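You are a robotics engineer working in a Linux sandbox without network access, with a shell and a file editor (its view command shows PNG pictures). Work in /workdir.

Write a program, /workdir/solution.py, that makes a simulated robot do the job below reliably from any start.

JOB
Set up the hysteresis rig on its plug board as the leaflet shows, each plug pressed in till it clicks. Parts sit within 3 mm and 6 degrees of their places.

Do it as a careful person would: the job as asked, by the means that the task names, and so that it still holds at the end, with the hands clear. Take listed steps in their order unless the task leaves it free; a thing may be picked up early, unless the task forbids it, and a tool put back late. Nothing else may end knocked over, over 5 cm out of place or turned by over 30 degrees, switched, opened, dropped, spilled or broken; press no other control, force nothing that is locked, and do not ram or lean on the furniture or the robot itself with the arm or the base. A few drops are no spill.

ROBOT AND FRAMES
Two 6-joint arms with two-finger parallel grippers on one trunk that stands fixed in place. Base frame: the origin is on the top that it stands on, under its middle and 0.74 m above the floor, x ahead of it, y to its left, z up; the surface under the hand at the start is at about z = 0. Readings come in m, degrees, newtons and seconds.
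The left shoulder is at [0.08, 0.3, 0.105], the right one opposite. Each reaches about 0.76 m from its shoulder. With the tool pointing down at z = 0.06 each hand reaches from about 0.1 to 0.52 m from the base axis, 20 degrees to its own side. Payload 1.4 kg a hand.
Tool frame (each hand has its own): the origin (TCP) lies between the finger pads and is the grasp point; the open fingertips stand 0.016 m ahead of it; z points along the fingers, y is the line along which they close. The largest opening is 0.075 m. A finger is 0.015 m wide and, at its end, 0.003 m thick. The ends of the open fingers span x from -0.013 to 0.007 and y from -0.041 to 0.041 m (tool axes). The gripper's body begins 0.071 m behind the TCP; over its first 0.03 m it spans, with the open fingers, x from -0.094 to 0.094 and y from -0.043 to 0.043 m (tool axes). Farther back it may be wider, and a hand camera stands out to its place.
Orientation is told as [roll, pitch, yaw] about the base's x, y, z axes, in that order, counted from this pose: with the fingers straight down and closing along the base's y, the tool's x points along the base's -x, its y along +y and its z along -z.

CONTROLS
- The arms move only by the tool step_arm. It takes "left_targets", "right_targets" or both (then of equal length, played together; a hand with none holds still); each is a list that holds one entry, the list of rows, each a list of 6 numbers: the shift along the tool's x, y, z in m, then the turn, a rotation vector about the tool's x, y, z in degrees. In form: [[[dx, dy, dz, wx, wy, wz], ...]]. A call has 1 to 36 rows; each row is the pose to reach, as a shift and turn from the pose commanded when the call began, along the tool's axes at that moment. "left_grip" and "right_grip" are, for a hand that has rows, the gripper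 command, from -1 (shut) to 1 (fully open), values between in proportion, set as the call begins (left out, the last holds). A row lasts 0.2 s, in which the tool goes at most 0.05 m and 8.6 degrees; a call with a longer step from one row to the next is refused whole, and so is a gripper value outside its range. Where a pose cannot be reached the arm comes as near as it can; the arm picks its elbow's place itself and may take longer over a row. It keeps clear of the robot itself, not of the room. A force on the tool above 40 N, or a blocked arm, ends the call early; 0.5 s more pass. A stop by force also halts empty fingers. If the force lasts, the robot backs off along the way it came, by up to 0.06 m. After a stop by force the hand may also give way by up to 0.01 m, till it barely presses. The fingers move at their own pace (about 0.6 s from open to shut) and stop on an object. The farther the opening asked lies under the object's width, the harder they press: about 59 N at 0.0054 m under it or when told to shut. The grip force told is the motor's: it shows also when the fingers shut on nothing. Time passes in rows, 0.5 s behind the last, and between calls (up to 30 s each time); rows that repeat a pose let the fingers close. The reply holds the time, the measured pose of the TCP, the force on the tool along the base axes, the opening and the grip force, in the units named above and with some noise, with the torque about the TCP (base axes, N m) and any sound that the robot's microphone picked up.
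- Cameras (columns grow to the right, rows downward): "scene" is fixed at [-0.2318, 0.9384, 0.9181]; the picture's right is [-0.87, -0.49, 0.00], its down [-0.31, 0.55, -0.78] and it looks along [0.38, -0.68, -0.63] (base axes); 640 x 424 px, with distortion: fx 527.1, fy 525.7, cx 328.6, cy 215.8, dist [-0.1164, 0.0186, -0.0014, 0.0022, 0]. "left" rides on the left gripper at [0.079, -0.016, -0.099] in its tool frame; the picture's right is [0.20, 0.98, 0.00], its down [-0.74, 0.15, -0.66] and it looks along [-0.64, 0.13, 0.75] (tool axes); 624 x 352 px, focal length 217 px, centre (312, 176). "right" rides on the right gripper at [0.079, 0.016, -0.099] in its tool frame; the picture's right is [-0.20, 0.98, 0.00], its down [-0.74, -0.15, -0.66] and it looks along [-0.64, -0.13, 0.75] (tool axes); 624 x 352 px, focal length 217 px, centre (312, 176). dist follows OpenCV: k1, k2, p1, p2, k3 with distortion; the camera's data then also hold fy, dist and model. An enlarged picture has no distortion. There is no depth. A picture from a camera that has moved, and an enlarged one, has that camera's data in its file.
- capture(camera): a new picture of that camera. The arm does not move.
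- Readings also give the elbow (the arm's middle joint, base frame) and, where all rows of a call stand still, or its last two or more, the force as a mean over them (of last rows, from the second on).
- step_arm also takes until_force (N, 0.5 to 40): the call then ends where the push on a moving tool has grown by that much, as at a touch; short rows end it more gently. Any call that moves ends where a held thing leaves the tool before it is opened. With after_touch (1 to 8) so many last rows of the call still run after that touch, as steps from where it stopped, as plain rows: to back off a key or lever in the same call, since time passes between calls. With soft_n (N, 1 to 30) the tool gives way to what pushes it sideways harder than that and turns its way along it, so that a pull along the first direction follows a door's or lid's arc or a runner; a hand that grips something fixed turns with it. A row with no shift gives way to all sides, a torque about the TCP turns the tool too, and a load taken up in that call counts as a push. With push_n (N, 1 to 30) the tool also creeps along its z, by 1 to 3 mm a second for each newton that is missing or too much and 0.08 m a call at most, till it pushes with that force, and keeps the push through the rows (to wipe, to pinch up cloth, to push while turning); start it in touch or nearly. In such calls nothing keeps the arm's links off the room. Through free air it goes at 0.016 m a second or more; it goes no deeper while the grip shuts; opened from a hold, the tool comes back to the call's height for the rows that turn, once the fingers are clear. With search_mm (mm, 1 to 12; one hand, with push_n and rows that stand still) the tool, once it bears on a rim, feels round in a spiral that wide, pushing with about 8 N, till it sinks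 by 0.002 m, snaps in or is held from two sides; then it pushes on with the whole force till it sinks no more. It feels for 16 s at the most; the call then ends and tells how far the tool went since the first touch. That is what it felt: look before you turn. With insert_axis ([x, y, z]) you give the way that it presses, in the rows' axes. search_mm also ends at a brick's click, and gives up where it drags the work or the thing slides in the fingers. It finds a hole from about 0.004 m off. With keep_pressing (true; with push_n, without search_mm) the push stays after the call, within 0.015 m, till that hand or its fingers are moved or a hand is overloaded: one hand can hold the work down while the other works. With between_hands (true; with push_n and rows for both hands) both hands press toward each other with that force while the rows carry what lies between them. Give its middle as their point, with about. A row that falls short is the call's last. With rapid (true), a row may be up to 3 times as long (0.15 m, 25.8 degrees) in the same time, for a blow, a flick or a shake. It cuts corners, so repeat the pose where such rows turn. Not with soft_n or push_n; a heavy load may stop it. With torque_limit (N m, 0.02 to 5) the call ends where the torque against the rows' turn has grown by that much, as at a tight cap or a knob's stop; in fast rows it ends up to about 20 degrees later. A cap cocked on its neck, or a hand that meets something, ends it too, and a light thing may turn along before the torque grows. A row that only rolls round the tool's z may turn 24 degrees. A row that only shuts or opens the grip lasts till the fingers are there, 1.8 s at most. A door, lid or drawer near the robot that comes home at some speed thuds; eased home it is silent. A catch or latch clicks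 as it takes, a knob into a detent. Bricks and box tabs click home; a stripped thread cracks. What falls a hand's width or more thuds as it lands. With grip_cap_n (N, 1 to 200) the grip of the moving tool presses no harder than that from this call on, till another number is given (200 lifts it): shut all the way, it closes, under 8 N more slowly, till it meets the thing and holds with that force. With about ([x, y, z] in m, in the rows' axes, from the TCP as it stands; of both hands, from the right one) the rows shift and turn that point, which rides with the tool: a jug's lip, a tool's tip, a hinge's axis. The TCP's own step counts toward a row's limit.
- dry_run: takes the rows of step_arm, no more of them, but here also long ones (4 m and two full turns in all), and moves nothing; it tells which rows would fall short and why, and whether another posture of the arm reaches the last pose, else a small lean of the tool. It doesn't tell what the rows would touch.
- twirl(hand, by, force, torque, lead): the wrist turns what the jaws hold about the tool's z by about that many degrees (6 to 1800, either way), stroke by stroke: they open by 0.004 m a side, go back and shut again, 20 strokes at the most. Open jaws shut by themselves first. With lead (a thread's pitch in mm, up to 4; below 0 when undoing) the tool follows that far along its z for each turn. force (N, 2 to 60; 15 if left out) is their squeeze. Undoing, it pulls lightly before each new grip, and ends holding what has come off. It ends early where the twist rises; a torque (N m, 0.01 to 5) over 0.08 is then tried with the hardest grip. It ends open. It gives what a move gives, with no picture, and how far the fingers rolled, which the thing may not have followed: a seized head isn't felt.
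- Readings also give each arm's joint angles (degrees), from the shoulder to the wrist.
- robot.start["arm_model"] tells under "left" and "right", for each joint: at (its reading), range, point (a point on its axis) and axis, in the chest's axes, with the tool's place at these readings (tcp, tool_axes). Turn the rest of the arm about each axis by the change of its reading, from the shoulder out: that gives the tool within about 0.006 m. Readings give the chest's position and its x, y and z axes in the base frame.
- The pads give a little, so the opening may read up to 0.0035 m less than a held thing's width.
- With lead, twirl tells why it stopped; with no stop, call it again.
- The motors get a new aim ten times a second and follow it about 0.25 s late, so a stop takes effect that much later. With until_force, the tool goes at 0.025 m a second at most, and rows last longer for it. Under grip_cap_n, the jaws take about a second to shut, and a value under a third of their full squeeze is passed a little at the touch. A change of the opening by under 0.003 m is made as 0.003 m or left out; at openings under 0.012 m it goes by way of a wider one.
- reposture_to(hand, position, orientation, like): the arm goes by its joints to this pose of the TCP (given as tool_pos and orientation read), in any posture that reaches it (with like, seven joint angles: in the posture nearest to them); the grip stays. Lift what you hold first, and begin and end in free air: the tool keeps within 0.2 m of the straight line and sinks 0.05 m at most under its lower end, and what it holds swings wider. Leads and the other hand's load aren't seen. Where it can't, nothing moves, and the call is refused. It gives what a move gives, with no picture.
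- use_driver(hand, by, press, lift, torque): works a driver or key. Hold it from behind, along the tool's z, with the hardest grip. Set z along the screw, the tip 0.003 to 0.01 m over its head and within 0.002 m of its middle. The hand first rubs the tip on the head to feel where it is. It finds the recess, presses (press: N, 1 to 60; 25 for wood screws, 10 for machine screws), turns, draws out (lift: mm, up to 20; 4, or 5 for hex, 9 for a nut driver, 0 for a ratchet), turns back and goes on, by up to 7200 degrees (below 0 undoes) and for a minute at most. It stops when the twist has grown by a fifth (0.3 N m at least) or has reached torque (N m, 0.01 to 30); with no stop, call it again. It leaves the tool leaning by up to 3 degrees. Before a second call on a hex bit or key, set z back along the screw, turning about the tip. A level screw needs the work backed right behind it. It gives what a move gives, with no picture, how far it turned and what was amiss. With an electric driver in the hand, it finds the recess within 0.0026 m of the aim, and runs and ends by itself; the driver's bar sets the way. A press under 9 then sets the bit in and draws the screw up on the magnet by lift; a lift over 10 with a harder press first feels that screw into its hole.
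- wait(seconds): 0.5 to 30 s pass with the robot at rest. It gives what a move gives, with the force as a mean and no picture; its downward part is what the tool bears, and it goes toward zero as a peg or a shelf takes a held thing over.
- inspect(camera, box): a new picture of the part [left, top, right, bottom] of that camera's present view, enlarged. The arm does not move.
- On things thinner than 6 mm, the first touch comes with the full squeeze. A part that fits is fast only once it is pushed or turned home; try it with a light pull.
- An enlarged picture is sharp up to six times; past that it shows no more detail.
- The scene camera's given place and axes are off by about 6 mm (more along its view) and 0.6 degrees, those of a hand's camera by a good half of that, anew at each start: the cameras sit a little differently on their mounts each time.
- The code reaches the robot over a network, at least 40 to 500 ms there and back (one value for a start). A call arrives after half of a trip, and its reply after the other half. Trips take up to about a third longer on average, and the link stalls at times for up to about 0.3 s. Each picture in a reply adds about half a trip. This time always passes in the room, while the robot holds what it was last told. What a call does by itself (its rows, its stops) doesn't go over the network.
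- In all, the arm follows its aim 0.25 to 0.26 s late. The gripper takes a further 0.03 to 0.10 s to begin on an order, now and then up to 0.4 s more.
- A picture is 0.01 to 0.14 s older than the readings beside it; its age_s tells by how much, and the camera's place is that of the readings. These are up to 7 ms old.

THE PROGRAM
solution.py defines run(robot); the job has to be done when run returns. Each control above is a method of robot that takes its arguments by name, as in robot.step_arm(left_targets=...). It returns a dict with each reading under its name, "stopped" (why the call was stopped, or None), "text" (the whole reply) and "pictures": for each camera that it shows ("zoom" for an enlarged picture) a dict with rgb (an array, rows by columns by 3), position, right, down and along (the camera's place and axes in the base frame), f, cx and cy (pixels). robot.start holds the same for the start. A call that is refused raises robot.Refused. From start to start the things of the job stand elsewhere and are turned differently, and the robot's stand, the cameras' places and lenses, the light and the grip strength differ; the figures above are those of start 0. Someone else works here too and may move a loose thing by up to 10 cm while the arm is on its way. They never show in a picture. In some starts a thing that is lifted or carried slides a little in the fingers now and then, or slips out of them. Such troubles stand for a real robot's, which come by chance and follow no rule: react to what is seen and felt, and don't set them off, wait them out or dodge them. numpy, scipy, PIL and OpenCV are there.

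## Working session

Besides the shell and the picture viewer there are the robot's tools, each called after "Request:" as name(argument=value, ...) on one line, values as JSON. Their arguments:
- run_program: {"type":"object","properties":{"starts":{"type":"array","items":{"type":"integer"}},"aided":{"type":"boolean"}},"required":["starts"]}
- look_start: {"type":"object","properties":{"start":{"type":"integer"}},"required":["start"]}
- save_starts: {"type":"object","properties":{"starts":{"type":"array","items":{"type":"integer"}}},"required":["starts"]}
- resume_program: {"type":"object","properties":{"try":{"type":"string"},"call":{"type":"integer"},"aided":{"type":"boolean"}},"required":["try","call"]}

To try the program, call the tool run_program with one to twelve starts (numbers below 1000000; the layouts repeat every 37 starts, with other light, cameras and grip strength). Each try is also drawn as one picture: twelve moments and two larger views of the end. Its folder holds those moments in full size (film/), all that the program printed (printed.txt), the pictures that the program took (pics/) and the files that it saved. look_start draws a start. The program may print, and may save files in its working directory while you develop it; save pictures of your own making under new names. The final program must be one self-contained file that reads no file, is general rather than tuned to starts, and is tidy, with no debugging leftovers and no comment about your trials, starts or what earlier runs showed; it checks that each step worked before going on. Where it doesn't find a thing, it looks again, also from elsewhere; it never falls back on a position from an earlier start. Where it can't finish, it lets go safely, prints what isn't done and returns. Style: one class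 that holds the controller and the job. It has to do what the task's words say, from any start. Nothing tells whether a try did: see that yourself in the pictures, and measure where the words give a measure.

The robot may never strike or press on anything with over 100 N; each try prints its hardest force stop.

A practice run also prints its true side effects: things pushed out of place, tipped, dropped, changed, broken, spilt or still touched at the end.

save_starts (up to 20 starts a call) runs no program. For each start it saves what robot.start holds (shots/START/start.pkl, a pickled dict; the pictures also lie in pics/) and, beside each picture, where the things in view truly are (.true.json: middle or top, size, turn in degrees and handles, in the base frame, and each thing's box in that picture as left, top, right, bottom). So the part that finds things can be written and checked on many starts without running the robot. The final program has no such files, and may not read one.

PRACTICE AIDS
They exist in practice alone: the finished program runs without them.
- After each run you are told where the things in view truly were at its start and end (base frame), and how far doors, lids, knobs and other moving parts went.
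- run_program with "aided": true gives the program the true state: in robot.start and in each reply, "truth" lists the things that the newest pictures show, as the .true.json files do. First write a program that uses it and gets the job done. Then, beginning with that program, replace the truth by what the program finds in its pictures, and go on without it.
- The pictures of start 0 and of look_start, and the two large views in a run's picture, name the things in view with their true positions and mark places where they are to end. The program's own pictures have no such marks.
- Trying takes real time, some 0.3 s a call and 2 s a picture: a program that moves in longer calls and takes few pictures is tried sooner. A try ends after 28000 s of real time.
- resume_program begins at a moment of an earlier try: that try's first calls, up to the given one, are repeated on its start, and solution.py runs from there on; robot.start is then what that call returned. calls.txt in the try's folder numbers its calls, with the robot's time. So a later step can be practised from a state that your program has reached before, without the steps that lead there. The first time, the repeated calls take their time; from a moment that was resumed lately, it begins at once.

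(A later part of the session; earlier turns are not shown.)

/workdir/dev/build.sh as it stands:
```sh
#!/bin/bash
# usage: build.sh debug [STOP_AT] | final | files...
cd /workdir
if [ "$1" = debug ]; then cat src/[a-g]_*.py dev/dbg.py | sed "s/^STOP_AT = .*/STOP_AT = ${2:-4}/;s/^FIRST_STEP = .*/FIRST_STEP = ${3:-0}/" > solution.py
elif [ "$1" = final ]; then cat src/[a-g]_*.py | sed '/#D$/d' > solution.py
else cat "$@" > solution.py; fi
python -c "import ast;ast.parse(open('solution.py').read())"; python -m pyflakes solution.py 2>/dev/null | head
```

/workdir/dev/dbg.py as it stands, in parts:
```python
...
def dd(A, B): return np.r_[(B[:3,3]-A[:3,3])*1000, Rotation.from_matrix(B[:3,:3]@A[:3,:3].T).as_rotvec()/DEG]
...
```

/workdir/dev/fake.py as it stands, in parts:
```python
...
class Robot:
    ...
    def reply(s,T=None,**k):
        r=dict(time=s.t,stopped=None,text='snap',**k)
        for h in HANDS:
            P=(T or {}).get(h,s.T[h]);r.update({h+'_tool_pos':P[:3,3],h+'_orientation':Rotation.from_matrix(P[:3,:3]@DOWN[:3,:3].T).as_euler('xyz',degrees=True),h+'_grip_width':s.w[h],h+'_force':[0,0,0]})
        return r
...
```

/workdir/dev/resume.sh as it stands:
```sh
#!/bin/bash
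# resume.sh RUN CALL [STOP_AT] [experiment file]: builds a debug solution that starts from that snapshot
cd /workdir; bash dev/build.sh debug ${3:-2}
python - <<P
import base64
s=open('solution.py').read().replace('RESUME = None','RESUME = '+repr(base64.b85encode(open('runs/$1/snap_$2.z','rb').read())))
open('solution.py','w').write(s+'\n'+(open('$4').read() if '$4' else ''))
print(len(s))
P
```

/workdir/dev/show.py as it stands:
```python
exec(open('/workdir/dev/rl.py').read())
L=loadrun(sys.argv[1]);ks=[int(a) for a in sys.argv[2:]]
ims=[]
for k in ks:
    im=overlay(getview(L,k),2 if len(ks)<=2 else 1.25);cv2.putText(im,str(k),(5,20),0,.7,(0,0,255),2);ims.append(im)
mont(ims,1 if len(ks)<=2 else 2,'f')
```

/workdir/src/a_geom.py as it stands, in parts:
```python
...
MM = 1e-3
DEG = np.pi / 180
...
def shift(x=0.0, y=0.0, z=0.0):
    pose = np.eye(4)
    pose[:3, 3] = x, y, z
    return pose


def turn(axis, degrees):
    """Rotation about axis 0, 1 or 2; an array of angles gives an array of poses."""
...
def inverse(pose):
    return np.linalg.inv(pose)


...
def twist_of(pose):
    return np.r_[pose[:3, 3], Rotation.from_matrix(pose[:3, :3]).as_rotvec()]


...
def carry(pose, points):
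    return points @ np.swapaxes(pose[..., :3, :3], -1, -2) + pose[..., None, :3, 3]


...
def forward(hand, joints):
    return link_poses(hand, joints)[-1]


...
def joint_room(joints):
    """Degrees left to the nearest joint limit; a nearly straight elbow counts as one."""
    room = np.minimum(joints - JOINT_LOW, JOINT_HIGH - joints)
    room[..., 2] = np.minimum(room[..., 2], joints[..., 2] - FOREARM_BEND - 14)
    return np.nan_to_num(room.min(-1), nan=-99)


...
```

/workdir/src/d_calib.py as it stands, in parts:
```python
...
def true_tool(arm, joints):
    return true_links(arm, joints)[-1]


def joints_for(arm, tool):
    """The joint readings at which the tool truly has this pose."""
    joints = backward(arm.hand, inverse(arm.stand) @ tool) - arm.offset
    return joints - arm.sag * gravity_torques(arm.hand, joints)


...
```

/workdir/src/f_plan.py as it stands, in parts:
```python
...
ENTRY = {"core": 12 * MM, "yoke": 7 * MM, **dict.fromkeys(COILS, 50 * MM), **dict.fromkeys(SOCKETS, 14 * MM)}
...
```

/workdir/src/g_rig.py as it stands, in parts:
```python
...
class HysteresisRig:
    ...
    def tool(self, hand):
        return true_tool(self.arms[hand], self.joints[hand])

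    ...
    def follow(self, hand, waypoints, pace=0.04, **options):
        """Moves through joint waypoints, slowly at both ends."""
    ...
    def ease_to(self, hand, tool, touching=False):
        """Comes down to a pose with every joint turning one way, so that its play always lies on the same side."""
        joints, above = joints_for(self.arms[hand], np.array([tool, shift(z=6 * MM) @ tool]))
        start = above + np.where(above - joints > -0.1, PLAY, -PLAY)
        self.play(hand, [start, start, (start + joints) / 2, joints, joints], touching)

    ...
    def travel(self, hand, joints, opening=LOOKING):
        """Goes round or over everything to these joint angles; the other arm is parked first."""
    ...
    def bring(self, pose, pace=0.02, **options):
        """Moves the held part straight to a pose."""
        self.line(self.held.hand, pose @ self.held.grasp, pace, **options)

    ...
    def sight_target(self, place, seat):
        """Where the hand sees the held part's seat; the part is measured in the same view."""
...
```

```bash
cd /workdir && grep "^S" runs/028_start6/trace.txt | cut -c1-220 | sed 's/  */ /g'
```

```text
S free dq [-0.03 -0.16 0.43 -0.33 -0.05 -0. ] tau [-0.09 -2.74 -2.76 -1.3 0. -0.22] F [-4.4 3.1 -6. ] at [ 3.9 3.3 6.6 -0.1 0. 0.1]
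S down dq [-0.05 0.14 1.44 -1.58 -0.01 0.1 ] tau [-0.47 4.77 3.55 0.83 0.22 0.12] F [ 3.3 -1. 10.8] at [ 3.9 2.7 -0.2 0.2 -0.5 -0.1]
S q [-34.2 41.2 63.9 71.7 11.9 -61.9]
S j0 0.75 dq [ 0.31 0.22 1.4 -1.46 -0.17 -0.23] tau [ 1.74 2.95 0.55 -1.4 -0.22 -0.31] F [-6.7 -0.4 7.7] at [ 4. 3.1 -0.1 0.3 -0.7 0.5]
S j0 1.5 dq [ 0.54 0.44 1. -0.99 -0.59 -0.44] tau [ 1.64 4.46 3.36 0.69 -0.15 0.04] F [ 1. -5.1 10.6] at [ 2.8 4.5 0.3 0.1 -1.2 1. ]
S j0 0.0 dq [-0.12 0.52 0.81 -0.85 0.11 -0.31] tau [-0.67 2.63 0.71 -0.88 -0. -0.17] F [-2.7 3.5 6.3] at [ 2.8 4.6 -0.2 0.8 -0.6 0.6]
S j0 -0.75 dq [-0.22 0.47 0.89 -0.57 0.39 -0.33] tau [-1.67 2.78 1.02 -0.59 0.24 -0.01] F [-0.5 5. 6.4] at [ 6.7 3.7 -0.3 1. -0.6 0.1]
S j0 -1.5 dq [-0.35 0.08 1.53 -0.88 0.49 0.14] tau [-1.94 3.79 1.71 -0.51 0.32 -0. ] F [0.3 5.2 8.8] at [11.2 2.9 -0.3 1.2 -0.6 -0.8]
S j0 0.0 dq [ 0.39 0.13 1.49 -0.73 0. 0.09] tau [ 2.25 3.94 3.17 0.82 -0.35 0.06] F [ 0.6 -6.5 9.3] at [11.3 2.8 -0.1 1. -0.9 -0.9]
S j3 2.0 dq [ 0.28 0.34 1.13 1.4 -0.23 0.21] tau [ 1.52 3.54 2.62 0.53 -0.1 0.06] F [ 0.2 -4.2 8.3] at [11. 2.3 0. 0.6 -0.7 -1.6]
S j3 4 dq [ 0.18 0.14 1.44 2.27 -0.07 0.39] tau [ 1.29 3.43 1.84 -0.2 -0.18 -0.07] F [-2.4 -1.9 8.1] at [ 8.7 2. -0.2 0.6 -0.7 -0.6]
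S j3 0 dq [ 0.21 0.41 0.92 -0.76 -0.05 0.13] tau [ 1.1 3. 1.05 -0.89 -0.01 -0.18] F [-4. -0.3 7.7] at [ 8.6 2. -0.2 0.8 -0.6 -0.7]
S j3 -2.0 dq [ 0.24 0.19 1.33 -2.94 -0.04 0.1 ] tau [ 1.15 2.47 0.19 -1.46 -0.26 -0.21] F [-6.2 1.2 6.5] at [ 8.6 2. -0.2 0.6 -0.7 -0.7]
S j3 -4 dq [ 0.16 0.33 1.12 -4.44 -0.08 -0.69] tau [ 1.09 3.84 1.69 -0.75 -0.06 -0.2 ] F [-3.4 -0.8 9.7] at [ 8.7 2.7 -0.2 0.8 -0.6 0.2]
S j3 0 dq [ 0.21 0.75 0.39 -0.06 0.09 -0.46] tau [0.84 4.33 3.51 0.93 0.05 0.08] F [ 2.7 -4.2 10.2] at [ 8.7 2.6 -0.1 1. -0.8 0.2]
S j4 2.0 dq [ 0.13 0.63 0.6 -0.28 1.68 -0.34] tau [0.41 4.11 3.05 0.57 0.39 0.08] F [ 2. -2.5 9.8] at [ 8.7 2.5 -0.1 0.8 -0.9 0. ]
S j4 4 dq [ 0.16 0.32 1.19 -0.77 3.23 -0.31] tau [-0.12 2.32 0.27 -1.3 0.51 -0.18] F [-3.9 3. 6.2] at [ 8.7 2.5 0.2 0.4 -1.2 0.1]
S j4 0 dq [ 0.19 0.18 1.37 -0.99 -0.07 -0.23] tau [ 0.32 3.81 2.23 -0.07 -0.01 0.01] F [-0.4 -0.5 9.1] at [ 8.6 2.6 -0.2 0.6 -0.6 0. ]
S j4 -2.0 dq [ 0.16 0.34 1.13 -0.74 -1.75 -0.24] tau [ 1.59 4.34 3.32 0.78 -0.47 0.05] F [ 1. -5. 10.1] at [ 8.4 1.8 -0.4 0.2 -0.2 -0.9]
S j4 -4 dq [ 0.14 0.35 1.07 -0.66 -3.62 -0.24] tau [ 1.63 4.04 2.88 0.51 -0.66 0.02] F [-0.1 -4.3 9.4] at [ 8.5 2.4 -0.2 0.8 -0.6 -0.2]
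S j4 0 dq [ 0.08 0.39 1.07 -0.73 -0.21 -0.15] tau [1.05 3.95 2.93 0.53 0.11 0.04] F [ 1.2 -3.7 9.5] at [ 8.6 2.6 -0. 0.6 -0.9 0. ]
S j5 2.5 dq [ 0.08 0.36 1.08 -0.36 0.04 0.81] tau [ 0.63 2.88 1.14 -0.68 0.15 -0.07] F [-2.8 0.3 7.2] at [ 8.8 3.8 -0. 0.8 -0.9 1.4]
S j5 5 dq [0.04 0.26 1.19 0.2 0.4 1.08] tau [ 0.7 3.06 1.58 -0.31 0.16 -0.01] F [-1.6 -0.7 7.5] at [ 8.9 5.3 -0. 1. -0.9 3.4]
S j5 0 dq [ 0.17 0.51 0.78 -0.19 0.2 -0.81] tau [ 0.88 2.72 1.16 -0.58 -0.02 -0.13] F [-2.7 -0.6 6.9] at [ 8.4 3.1 -0.4 0.6 -0.3 -0.2]
S j5 -2.5 dq [ 0.14 0.61 0.63 -0.65 -0.21 -1.22] tau [ 0.87 4.51 2.64 -0.16 0.12 -0.16] F [-1.1 -1.9 11.1] at [ 8.2 2.1 -0.1 1. -0.8 -1.8]
S j5 -5 dq [ 0.13 0.53 0.82 -1.28 -0.48 -1.46] tau [ 1.49 3.43 1.6 -0.57 -0.18 -0.24] F [-3.5 -2. 8.6] at [ 8. 1.3 -0.1 0.9 -0.7 -3.9]
S j5 0 dq [ 0.15 0.86 0.25 -0.26 -0.01 0.23] tau [1.08 4.51 3.27 0.54 0.02 0.05] F [ 1.1 -3.7 10.8] at [ 7.7 2.2 -0.1 0.9 -0.8 -0.4]
S free dq [-0.02 0.2 -0.3 0.33 -0.11 0.32] tau [ 0.24 -2.28 -2.18 -0.93 -0.16 -0.17] F [-3.6 1.7 -5.1] at [ 6.1 1.9 6.1 0.3 -0.3 -0.6]
```

```bash
cd /workdir
cat > dev/x12.py <<'E'
GIVE = np.array([0.45, 0.45, 0.45, 4.5, 5.7, 5.7])
def leaning(hand, q, force):
    reach = (forward(hand, q + 0.01 * np.eye(6)) - forward(hand, q))[:, :3, 3] / (0.01 * DEG)
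    return q + GIVE * (reach @ force)
def experiment(rig):
    place = rig.place; hand = rig.held.hand; kind = rig.held.part.kind
    seat, above = inverse(rig.slabs[place.on]) @ place.pose, shift(z=ENTRY[kind] + 0.018)
    rig.travel(hand, joints_for(rig.arms[hand], place.pose @ above @ rig.held.grasp))
    half, face, inward = {'core': ((44, 10), 0, 1), 'yoke': ((44, 10), -7, -1), 'red': ((10, 10), -20, -1), 'blue': ((10, 10), -20, -1)}[kind]
    def off(t, c):
        p = inverse(t @ shift(z=ENTRY[kind])) @ rig.tool(hand) @ inverse(rig.held.grasp)
        return np.r_[(carry(p, c[None])[0] - c) / MM, twist_of(p)[3:] / DEG]
    rng = np.random.default_rng(1); done = 0
    for trial, (sx, sy) in enumerate([(1, 1), (-1, 1), (1, -1), (-1, -1)] * 4):
        if done >= 8: break
        target = rig.sight_target(place, seat)
        e = rng.uniform(-1, 1, 3) * (1.2, 1.2, 0.5)
        c = np.array([sx * half[0], sy * half[1], face]) * MM
        A, B = (2, 8) if half[0] > 20 else (7, 7)
        def joints(x, y, z, a, b, fx=0, fy=0):
            T = target @ shift(*e[:2] * MM) @ turn(2, e[2])
            P = T @ shift(z=ENTRY[kind]) @ shift(*c + np.array([inward * sx * x, inward * sy * y, z]) * MM) @ turn(0, -sy * b) @ turn(1, sx * a) @ shift(*-c)
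            return leaning(hand, joints_for(rig.arms[hand], P @ rig.held.grasp), T[:3, :2] @ (sx * fx, sy * fy) * inward)
        stages = [(-4, -4, 7, A, B), (-4, -4, -5, A, B), (1, -4, -5, A, B, 4, 0), (1, -4, -5.5, 0, B, 3, 0), (0, 1, -6, 0, B, 0, 4), (0, 1, -8, 0, 0, 0, 3), (0, 0, -9, 0, 0)]
        J = np.array([joints(*s) for s in stages])
        print('S trial', trial, sx, sy, e, 'room', joint_room(J).min(), file=rig.out)
        if joint_room(J).min() < 1: continue
        done += 1
        rig.follow(hand, [J[0]], 0.02)
        target = rig.sight_target(place, seat)
        for s in stages:
            if s[2] > 0: rig.ease_to(hand, true_tool(rig.arms[hand], joints(*s)))
            else: rig.follow(hand, [joints(*s)], 0.006, touching=True)
            if done < 4 or s is stages[-1]:
                g = rig.held.grasp
                try: o = off(rig.sight_target(place, seat), c)
                except RuntimeError as x: o = str(x)
                rig.held.grasp = g
                print('S   ', s, o, 'lag', dd(rig.aim[hand], rig.read[hand]), np.array(rig.reply[hand + '_force']), file=rig.out)
        rig.bring(target @ shift(z=ENTRY[kind] + 0.008), 0.006, touching=True)
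E
bash dev/resume.sh 026_start6 86 2 dev/x12.py
```

```text
270581
```

Request:
resume_program(try="026_start6", call=86)

```text
start 6: the program ran to its end; ended at 256 s after 123 calls; force stops 0; side effects: loop core is still touched; picture: runs/029_start6/film.png
truly, at the start (base frame, m): plug board middle [0.375, 0.05, 0.019], turned -90.0 degrees; ferrite core middle [0.425, 0.362, 0.043], turned 157.0 degrees; red coil middle [0.33, 0.261, 0.028], turned 76.0 degrees; blue coil middle [0.399, 0.437, 0.026], turned 153.0 degrees; ferrite yoke middle [0.285, 0.369, 0.022], turned -121.0 degrees; fuse plug middle [0.344, -0.271, 0.027], turned -102.0 degrees; yellow resistor plug middle [0.235, -0.153, 0.009], turned -64.0 degrees; orange resistor plug middle [0.484, -0.235, 0.009], turned -69.0 degrees; capacitor plug middle [0.209, -0.185, 0.009], turned 140.0 degrees; link plug middle [0.416, -0.363, 0.009], turned -36.0 degrees; link plug middle [0.28, -0.257, 0.027], turned -102.0 degrees; link plug middle [0.355, -0.22, 0.027], turned -102.0 degrees; link plug middle [0.42, -0.234, 0.027], turned -102.0 degrees; link plug middle [0.409, -0.285, 0.027], turned -102.0 degrees; coil board middle [0.362, 0.343, 0.004], turned -93.0 degrees; plug block middle [0.355, -0.22, 0.01], turned -102.0 degrees
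truly, at the end (base frame, m): plug board middle [0.375, 0.05, 0.019], turned -90.0 degrees; ferrite core middle [0.416, 0.049, 0.079], turned 89.0 degrees; red coil middle [0.33, 0.261, 0.028], turned 76.0 degrees; blue coil middle [0.399, 0.437, 0.026], turned 153.0 degrees; ferrite yoke middle [0.285, 0.369, 0.022], turned -121.0 degrees; fuse plug middle [0.344, -0.271, 0.027], turned -102.0 degrees; yellow resistor plug middle [0.235, -0.153, 0.009], turned -64.0 degrees; orange resistor plug middle [0.484, -0.235, 0.009], turned -69.0 degrees; capacitor plug middle [0.209, -0.185, 0.009], turned 140.0 degrees; link plug middle [0.416, -0.363, 0.009], turned -36.0 degrees; link plug middle [0.28, -0.257, 0.027], turned -102.0 degrees; link plug middle [0.355, -0.22, 0.027], turned -102.0 degrees; link plug middle [0.42, -0.234, 0.027], turned -102.0 degrees; link plug middle [0.409, -0.285, 0.027], turned -102.0 degrees; yellow lens cloth middle [0.28, -0.532, 0.022], its own corners [[0.246, -0.451, 0.001], [0.237, -0.524, 0.018], [0.296, -0.665, 0.001], [0.249, -0.548, 0.028]], 18% lying open; hysteresis rig leaflet middle [0.615, -0.123, 0.133], turned -93.0 degrees
done 0 cpu 20
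```

```bash
cd /workdir && grep "^S" runs/029_start6/trace.txt | cut -c1-220 | sed 's/  */ /g'
```

```text
S trial 0 1 1 [ 0. 1.1 -0.4] room -3.276550173706596
S trial 1 -1 1 [ 1.1 -0.5 -0.1] room 0.916149740169999
S trial 2 1 -1 [ 0.8 -0.2 0. ] room 13.554370028853256
S (-4, -4, 7, 2, 8) [-3.5 0.5 8.1 7.3 2. 0.1] lag [-1.9 0.2 0.5 0.1 0.5 0. ] [ 0.1 0.3 -4.2]
S (-4, -4, -5, 2, 8) [-1.8 2.8 -2.5 7.8 1.7 0. ] lag [-0.2 -0.4 1.4 -0.2 0.2 0.1] [ 2.3 -0.7 1.4]
S (1, -4, -5, 2, 8, 4, 0) [ 0.1 3.1 -2.9 8.2 2.5 0. ] lag [-3.2 18.4 0.5 4.4 0.5 0.9] [0.5 4.2 1.4]
S (1, -4, -5.5, 0, 8, 3, 0) [ 0.3 2.9 -2.9 8.2 1. 0.4] lag [-3.2 14.3 1.4 3.9 0.3 1.3] [2.2 0.9 1.8]
S (0, 1, -6, 0, 8, 0, 4) [ 0.6 3.4 -3.5 8.7 -0. 1.8] lag [20. -1.7 4.4 -0.4 -5. 1. ] [4.9 0. 2.2]
S (0, 1, -8, 0, 0, 0, 3) [-0.8 3. -9.2 0.6 1.1 2. ] lag [15.7 -0.1 0.7 -0.2 -4.1 0.8] [-1.7 2.6 -2.7]
S (0, 0, -9, 0, 0) [ 0. 2.8 -9.8 0.3 0.3 1.7] lag [ 1.8 0.8 -0.6 0.2 -0.5 1.3] [-2.8 1.3 -4.5]
S trial 3 -1 -1 [-1.1 0.6 0. ] room 13.200940534700791
S (-4, -4, 7, 2, 8) [ 1.9 3.4 7. 7.7 -2. 0.3] lag [-0.5 0.6 -0.3 0.1 0.3 0.2] [ 1.9 -0.2 -2.6]
S (-4, -4, -5, 2, 8) [ 2. 3.7 -1.2 8. -2.2 0.1] lag [-0.8 1.4 2.9 -0.1 0.2 0.3] [ 3. -1.5 4.6]
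S (1, -4, -5, 2, 8, 4, 0) [-0.4 4.2 -2.5 8.4 -2.2 0. ] lag [ 3.5 -16.8 2.9 -4. -0.9 -0.8] [-5.1 -4.4 1.2]
S (1, -4, -5.5, 0, 8, 3, 0) [-0.1 4.3 -2.1 8.3 -1.2 -0.2] lag [ 2.4 -12.9 3.6 -3.9 -0.6 -0.6] [-4.7 1.2 1.6]
S (0, 1, -6, 0, 8, 0, 4) [-0.4 2.9 -2.2 9.1 0.1 0.1] lag [20.4 -3. 6.2 -0.6 -5.2 -0.5] [0.1 2.2 1.3]
S (0, 1, -8, 0, 0, 0, 3) [0.1 2.7 0.1 1.7 0.1 0. ] lag [16.5 -1. 7.4 -0. -4.7 -0.4] [-1.1 1.2 6.7]
S (0, 0, -9, 0, 0) [ 0.1 2.7 0.1 1.5 -0.1 -0.1] lag [ 2.5 0.6 7.7 0.1 -1.3 0.1] [-0.2 -0.9 8.2]
S trial 4 1 1 [-0.4 0.7 -0.2] room -4.775238207312384
S trial 5 -1 1 [-0.1 -0.9 -0.1] room -0.26854111872066255
S trial 6 1 -1 [-0.7 -0.6 0.3] room 13.399834766435916
S (-4, -4, 7, 2, 8) [-4.7 3.9 9.1 8.1 1.8 0.4] lag [ 0.3 0.1 1.2 -0.1 -0.1 0. ] [ 0.8 -0.3 -2.3]
S (-4, -4, -5, 2, 8) [-5.1 3.1 -2.4 8.2 1.8 0.3] lag [ 0. 0.7 1.9 -0.2 -0. 0.1] [ 0. 0.5 -1.2]
S (1, -4, -5, 2, 8, 4, 0) [ 0.2 2.7 -2.9 8.6 2.1 -0.1] lag [-3.2 16.7 0.2 3.9 0.2 0.6] [-2. 5.6 -3.2]
S (1, -4, -5.5, 0, 8, 3, 0) [-0.1 3.1 -3.5 8.1 0.8 0.9] lag [-2.8 12.7 1.1 3.2 0.3 1.2] [ 2.9 -0.8 2.1]
S (0, 1, -6, 0, 8, 0, 4) [ 1.6 3.2 -4.2 9.1 -1.1 1.5] lag [20.5 -3.2 3. -0.8 -5.1 0.7] [ 7. -1.9 0.6]
S (0, 1, -8, 0, 0, 0, 3) [ 0.5 2.6 -7.4 1.3 0.2 1.7] lag [16. -2. 1.1 -0.1 -4.5 0.6] [-1.3 2.6 -3.7]
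S (0, 0, -9, 0, 0) [-0.7 2.7 -9.6 0.6 1.1 1.7] lag [ 2.1 -0.5 0.6 0.2 -0.8 0.9] [-4.4 3.3 -5. ]
S trial 7 -1 -1 [-0.5 -0. 0.5] room 13.420195371249974
S (0, 0, -9, 0, 0) [-0.6 -0. -7.9 0.2 1.5 1.7] lag [ 2.2 0.1 0.8 0.5 -0.5 1. ] [ 4.6 -3.2 -0.8]
S trial 8 1 1 [1.1 0.5 0. ] room -5.149317885895016
S trial 9 -1 1 [-0.5 -0.8 0.5] room -0.021942073943790774
S trial 10 1 -1 [ 0. -0.9 0.1] room 13.317235852063533
S (0, 0, -9, 0, 0) [ -0.7 2.4 -10.1 0.5 1.4 1.6] lag [ 2.7 -0.2 0.5 0.4 -0.9 0.9] [-3.5 2.9 -6.1]
S trial 11 -1 -1 [0.7 0.3 0.4] room 13.110019949563181
S (0, 0, -9, 0, 0) [-0.7 -0. -7.8 0.2 1.7 1.6] lag [ 1.5 1.2 0.2 0.7 -0.5 0.6] [ 2. -1.4 -3.2]
S trial 12 1 1 [-1.1 0.1 -0. ] room -4.807958435256509
S trial 13 -1 1 [-1.1 0.3 0.4] room -0.6600301069473886
S trial 14 1 -1 [ 0.2 -0.6 0.3] room 13.126159005370525
S (0, 0, -9, 0, 0) [-2.2 1.6 -9.6 0.5 2.1 1.2] lag [ 2.4 0.5 0.9 0.5 -0.9 0.7] [-4.8 2.2 -4.2]
S trial 15 -1 -1 [0. 0. 0.3] room 13.034913844967832
S (0, 0, -9, 0, 0) [-2.1 -0.3 -6.3 0. 1.7 1.2] lag [ 1.7 0.1 1.7 0.3 -0.5 0.8] [ 0.7 -1.6 -3.6]
```

```bash
cd /workdir && export OMP_NUM_THREADS=1 && python dev/show.py 026_start6 58 62 && cat src/c_vision.py
```

```text
# ---------------------------------------------------------------- pictures and colours

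TONE_LOW, TONE_STEP, TONE_COUNT = np.array([-1, -1.2, 0]), np.array([0.02, 0.04, 0.04]), (115, 75, 32)


def label_table():
    tones = TONE_LOW + TONE_STEP * (np.moveaxis(np.indices(TONE_COUNT), 0, -1) + 0.5)
    distances = [np.min([(((tones - tone) / (0.06, 0.09, 0.14)) ** 2).sum(-1) for tone in own], 0) for own in PALETTE.values()]
    return np.argmin(distances, 0).astype(np.uint8)


LABEL_TABLE = label_table()


def labelled(rgb, cast, gain=1.0):
    colours = cv2.GaussianBlur(rgb.astype(np.float32), (0, 0), 1.0) / cast.astype(np.float32)
    colours *= 0.8 / max(np.percentile(colours[::4, ::4].max(2), 88), 120)
    red, green, blue = np.moveaxis(np.log(colours + 0.04), 2, 0)
    tones = red - green, (red + green) / 2 - blue, gain * colours.max(2)
    return LABEL_TABLE[tuple(np.clip((tone - low) / step, 0, count - 1).astype(int)
                             for tone, low, step, count in zip(tones, TONE_LOW, TONE_STEP, TONE_COUNT))]


def colour_cast(views):
    """The camera's cast, from the commonest greenish colour where the table is."""
    spots = np.mgrid[0.1:0.5:0.01, -0.5:0.5:0.01, 0:1].reshape(3, -1).T
    colours = []
    for view in views:
        pixels, depth = project(view, carry(inverse(view.pose), spots))
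        colours.append(sample(view.blurred, pixels[None])[0, in_picture(view, pixels) & (depth > 0.1)])
    colours = np.concatenate(colours) + 1.0
    ratios = (colours / colours[:, 1:2])[colours[:, 1] > 100]
    ratios = ratios[(abs(ratios - TABLE_COLOUR) < 0.13).all(1)]
    trials = ratios[::len(ratios) // 200 + 1]
    near = abs(ratios - trials[:, None]).max(2) < 0.02
    return ratios[near[near.sum(1).argmax()]].mean(0) / TABLE_COLOUR


def paint(view, solids, margin):
    """Marks the pixels that these solids cover as unseen."""
    mask = np.zeros_like(view.labels)
    for solid in solids:
        pixels, depth = project(view, carry(inverse(view.pose), solid.corners))
        if depth.min() > 0.02:
            cv2.fillConvexPoly(mask, cv2.convexHull(pixels.round().astype(np.int32)), 1)
    size = 2 * round(margin * view.f / 0.12) + 1
    view.labels[cv2.dilate(mask, np.ones((size, size), np.uint8)) > 0] = LABEL["unseen"]


def lit_for(view, shape):
    """The view as it is labelled for this shape: a white thing may lie in the hand's shadow."""
    return Record(**{**vars(view), "labels": view.pale}) if shape.colours[0] == LABEL["white"] else view


def labels_at(view, pixels):
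    height, width = view.labels.shape
    column, row = np.moveaxis(np.clip(pixels, -1, 9999).round().astype(int), -1, 0)
    inside = (column >= 0) & (column < width) & (row >= 0) & (row < height)
    return np.where(inside, view.labels[row % height, column % width], LABEL["unseen"])


# ---------------------------------------------------------------- fitting shapes to pictures

GRAZING = 0.22  # A face seen flatter than this mirrors what lies behind it, so that its far edge does not show.
SWELLING = 0.15 * MM


def project(view, points):
    """Pixels and depths of points given in the camera's frame."""
    depth = np.maximum(points[..., 2], 1e-3)
    return points[..., :2] / depth[..., None] * view.f + view.centre, depth


def sample(image, pixels):
    flat = pixels.reshape(-1, pixels.shape[-2], 2).astype(np.float32)
    values = cv2.remap(image, flat, None, cv2.INTER_LINEAR, borderMode=cv2.BORDER_REPLICATE)
    return values.reshape(pixels.shape[:-1] + image.shape[2:])


def in_picture(view, pixels, border=3):
    return (pixels > border).all(-1) & (pixels < np.array(view.image.shape[1::-1]) - 1 - border).all(-1)


def features(view, shape, pose, obstacles):
    """The edges and marks of a shape that this view shows: points, directions, outward normals (shape's frame), kinds."""
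    relative = inverse(view.pose) @ pose
    eye = inverse(relative)[:3, 3]
    point, along, a, b, radius = np.split(shape.edges, (3, 6, 9, 12), axis=1)
    sight = unit(eye - point)
    face_a, face_b = (sight * a).sum(1), (sight * b).sum(1)
    outline = face_a * face_b < 0
    normal = unit(np.cross(along, sight))
    normal *= np.sign((normal * (a + b)).sum(1, keepdims=True))
    crease = unit(a * np.where(face_a < GRAZING, 4, 1)[:, None] + b * np.where(face_b < GRAZING, 4, 1)[:, None])
    point = point + radius * np.where(outline[:, None], normal, crease)
    keep = np.maximum(face_a, face_b) > GRAZING
    marks = shape.marks[unit(eye - shape.marks[:, :3])[:, 2] > 0.3]
    found = Record(point=np.r_[point[keep], marks[:, :3]], along=np.r_[along[keep], marks[:, 3:6]],
                   normal=np.r_[normal[keep], np.cross(marks[:, 3:6], (0, 0, 1))],
                   kind=np.r_[np.where(outline, OUTLINE, CREASE)[keep], marks[:, 6]],
                   colour=np.r_[shape.colours[keep], np.full(len(marks), shape.colours[0])])
    pixels, depth = project(view, carry(relative, found.point))
    keep = in_picture(view, pixels) & (depth > 0.03)
    beside = found.point + found.normal * 0.3 * MM * (found.kind == OUTLINE)[:, None]
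    keep[keep] = ~hidden(eye, beside[keep], shape.solids, -0.1 * MM, 3 * MM * (radius.max() > 0))
    keep[keep] = ~hidden(view.pose[:3, 3], carry(pose, found.point[keep]), obstacles, 0.7 * MM, 4 * MM)
    return Record(**{name: values[keep] for name, values in vars(found).items()})


def match(view, found, relative, reach):
    """Looks for each feature within reach of where it should be: where it is, across which direction, and how clearly."""
    pixels, depth = project(view, carry(relative, found.point))
    tangent = unit(project(view, carry(relative, found.point + found.along * 0.1 * MM))[0] - pixels)
    across = tangent[:, ::-1] * (1, -1)
    outward = project(view, carry(relative, found.point + found.normal * 0.1 * MM))[0] - pixels
    across *= np.where((across * outward).sum(1) < 0, -1, 1)[:, None]
    span = max(2.0, reach * view.f / np.median(depth))
    step = max(0.6, span / 12)
    count = int(np.ceil(span / step))
    offsets = np.arange(-count - 4, count + 5) * step
    line = pixels[:, None] + offsets[:, None] * across[:, None]
    image = view.image if step < 1.5 else view.blurred
    profile = sum(sample(image, line + k * max(step, 1) * tangent[:, None]) / 765 for k in (-1, 0, 1))
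    grey = profile.mean(2)
    level = 2 * grey.mean(1, keepdims=True) + 0.25
    slope = (profile[:, 4:-2] - profile[:, 2:-4]) / level[..., None]
    kind = found.kind[:, None]
    response = np.where(kind == DARK_LINE, (np.minimum(grey[:, :-6], grey[:, 6:]) * 0.5 + (grey[:, :-6] + grey[:, 6:]) / 4
                                            - grey[:, 3:-3]) / level,
                        np.where(kind == DARK_INSIDE, slope.mean(2), np.sqrt((slope ** 2).mean(2))))
    strength = response[:, 1:-1] * ((response[:, 1:-1] >= response[:, :-2]) & (response[:, 1:-1] > response[:, 2:]))
    strength = np.maximum(strength, 0)
    alike = labels_at(view, line) == found.colour[:, None]
    plain = (found.kind != OUTLINE)[:, None] | (found.colour == LABEL["metal"])[:, None]
    inside, outside = alike[:, :-8] | plain, alike[:, 8:] & ~plain
    preference = np.where(inside, np.where(outside, 0.4, 1), 0.15)
    best = (np.sqrt(strength * preference) * np.exp(-0.5 * (offsets[4:-4] / span) ** 2)).argmax(1)
    rows = np.arange(len(best))
    low, peak, high = (response[rows, best + k] for k in range(3))
    offset = offsets[4:-4][best] + step * np.clip((high - low) / (2 * (2 * peak - low - high) + 1e-9), -0.5, 0.5)
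    pixels = pixels + offset[:, None] * across
    around = (labels_at(view, pixels + 30 * outward) == found.colour) & (labels_at(view, pixels - 80 * outward) == found.colour)
    fitting = np.where(found.kind >= DARK_INSIDE, 0.1 + 0.9 * around, 0.4 + 0.6 * inside[rows, best])
    clear = np.clip((strength[rows, best] - 0.008) / 0.03, 0, 1) * in_picture(view, pixels, 1) * fitting
    return Record(point=found.point, pixel=pixels, across=across, clear=clear, edge=found.kind <= CREASE,
                  weight=np.where((found.kind == CREASE) | (found.colour == LABEL["metal"]), 0.4, 1.0))


def normal_equations(view, matches, relative, tolerance):
    """Information, gradient and share of agreeing matches for a small motion of the shape in its own frame."""
    camera = carry(relative, matches.point)
    pixels, depth = project(view, camera)
    scale = depth / view.f
    error = ((matches.pixel - pixels) * matches.across).sum(1) * scale
    push = np.c_[matches.across, -(matches.across * camera[:, :2]).sum(1) / depth] @ relative[:3, :3]
    jacobian = np.c_[push, np.cross(matches.point, push)]
    noise = np.hypot(0.15 * MM, 0.3 * scale)
    agree = matches.clear * np.maximum(0, 1 - (error / np.maximum(tolerance, 4 * noise)) ** 2) ** 2
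    weight = agree * matches.weight / noise ** 2 * min(1, 40 / len(error))
    # Light and blur move all of a shape's edges in or out alike, so its size tells little about its distance.
    common = weight * matches.edge / np.sqrt(weight @ matches.edge + SWELLING ** -2)
    weighted = jacobian.T * weight - np.outer(common @ jacobian, common)
    return weighted @ jacobian, weighted @ error, agree @ matches.weight, matches.weight.sum()


def fit(views, shape, pose, prior, reaches, obstacles=(), slack=None, anchor=None):
    """Moves a shape until its edges lie on those of the pictures.

    prior is the information about the anchor pose (the first pose if none is given), reaches are the search ranges
    of the rounds in millimetres, and slack is the information about each view's own pose.
    """
    anchor = pose if anchor is None else anchor
    information, agreeing, total, seen_from = np.zeros((6, 6)), 0, 0, None
    tracks = [Record(view=view, back=inverse(view.pose), play=np.zeros(6)) for view in views]
    for reach in reaches:
        if seen_from is None or apart(seen_from, pose)[0] > 2 * MM or apart(seen_from, pose)[1] > 3:
            seen_from = pose
            for track in tracks:
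                track.found = features(track.view, shape, pose, list(obstacles) + track.view.obstacles)
            showing = [track for track in tracks if len(track.found.point) > 5]
        for track in showing:
            track.matches = match(track.view, track.found, track.back @ pose @ pose_of(track.play), reach * MM)
        for tolerance in (1.4, 0.7):
            information, gradient, agreeing, total = np.zeros((6, 6)), np.zeros(6), 0, 0
            for track in showing:
                h, g, good, count = normal_equations(track.view, track.matches, track.back @ pose @ pose_of(track.play),
                                                     tolerance * reach * MM)
                if slack is not None:
                    track.h, track.g = h, g + h @ track.play
                    h, g = loosened(h, slack), track.g - h @ np.linalg.solve(h + slack, track.g)
                information, gradient, agreeing, total = information + h, gradient + g, agreeing + good, total + count
            step = np.linalg.solve(information + prior, gradient + prior @ twist_of(inverse(pose) @ anchor))
            pose = pose @ pose_of(step)
            for track in showing if slack is not None else ():
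                track.play = np.linalg.solve(track.h + slack, track.g - track.h @ step)
    return Record(pose=pose, information=information, count=total, score=agreeing / (total + 5))


def adjoint(pose):
    """Takes a small motion from the pose's own frame to the frame that it is given in."""
    rotation = pose[:3, :3]
    return np.block([[rotation, np.cross(pose[:3, 3], rotation.T).T], [np.zeros((3, 3)), rotation]])


def colour_share(views, shape, pose, obstacles):
    """How much of the shape's visible surface has the shape's colour, and on how many points that rests."""
    points, own, count = carry(pose, shape.inner), 0, 0
    for view in views:
        labels = labels_at(view, project(view, carry(inverse(view.pose), points))[0])
        seen = (labels != LABEL["unseen"]) & ~hidden(view.pose[:3, 3], points, obstacles)
        seen &= ~hidden(view.pose[:3, 3], points, placed(shape.solids, pose), short=6 * MM)
        own, count = own + (labels[seen] == shape.colours[0]).sum(), count + seen.sum()
    return own / max(count, 1), count


def refit(view, shape, pose, frame, millimetres, degrees, obstacles, rng):
    """The best fit in one view near a pose that is known to so much along and about the frame's axes."""
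    view, local = lit_for(view, shape), inverse(frame) @ pose
    information = stiffness(millimetres, degrees)
    prior = adjoint(local).T @ information @ adjoint(local)
    reach = np.clip(1.5 * np.max(millimetres), 2, 6)

    def merit(trial):
        step = twist_of(inverse(pose) @ trial.pose)
        return trial.score - 0.003 * step @ prior @ step

    trials = [fit([view], shape, pose, prior, (reach, 0.6 * reach, 1.5, 1), obstacles)]
    while len(trials) < (6 if max(map(merit, trials)) > 0.6 else 30):
        start = frame @ pose_of(rng.normal(0, 1.1, 6) * np.diag(information) ** -0.5) @ local
        trials.append(fit([view], shape, start, prior, (min(reach, 3), 2, 1.5, 1), obstacles, anchor=pose))
    found = max(trials, key=merit)
    found.share = colour_share([view], shape, found.pose, obstacles)[0]
    return found
```

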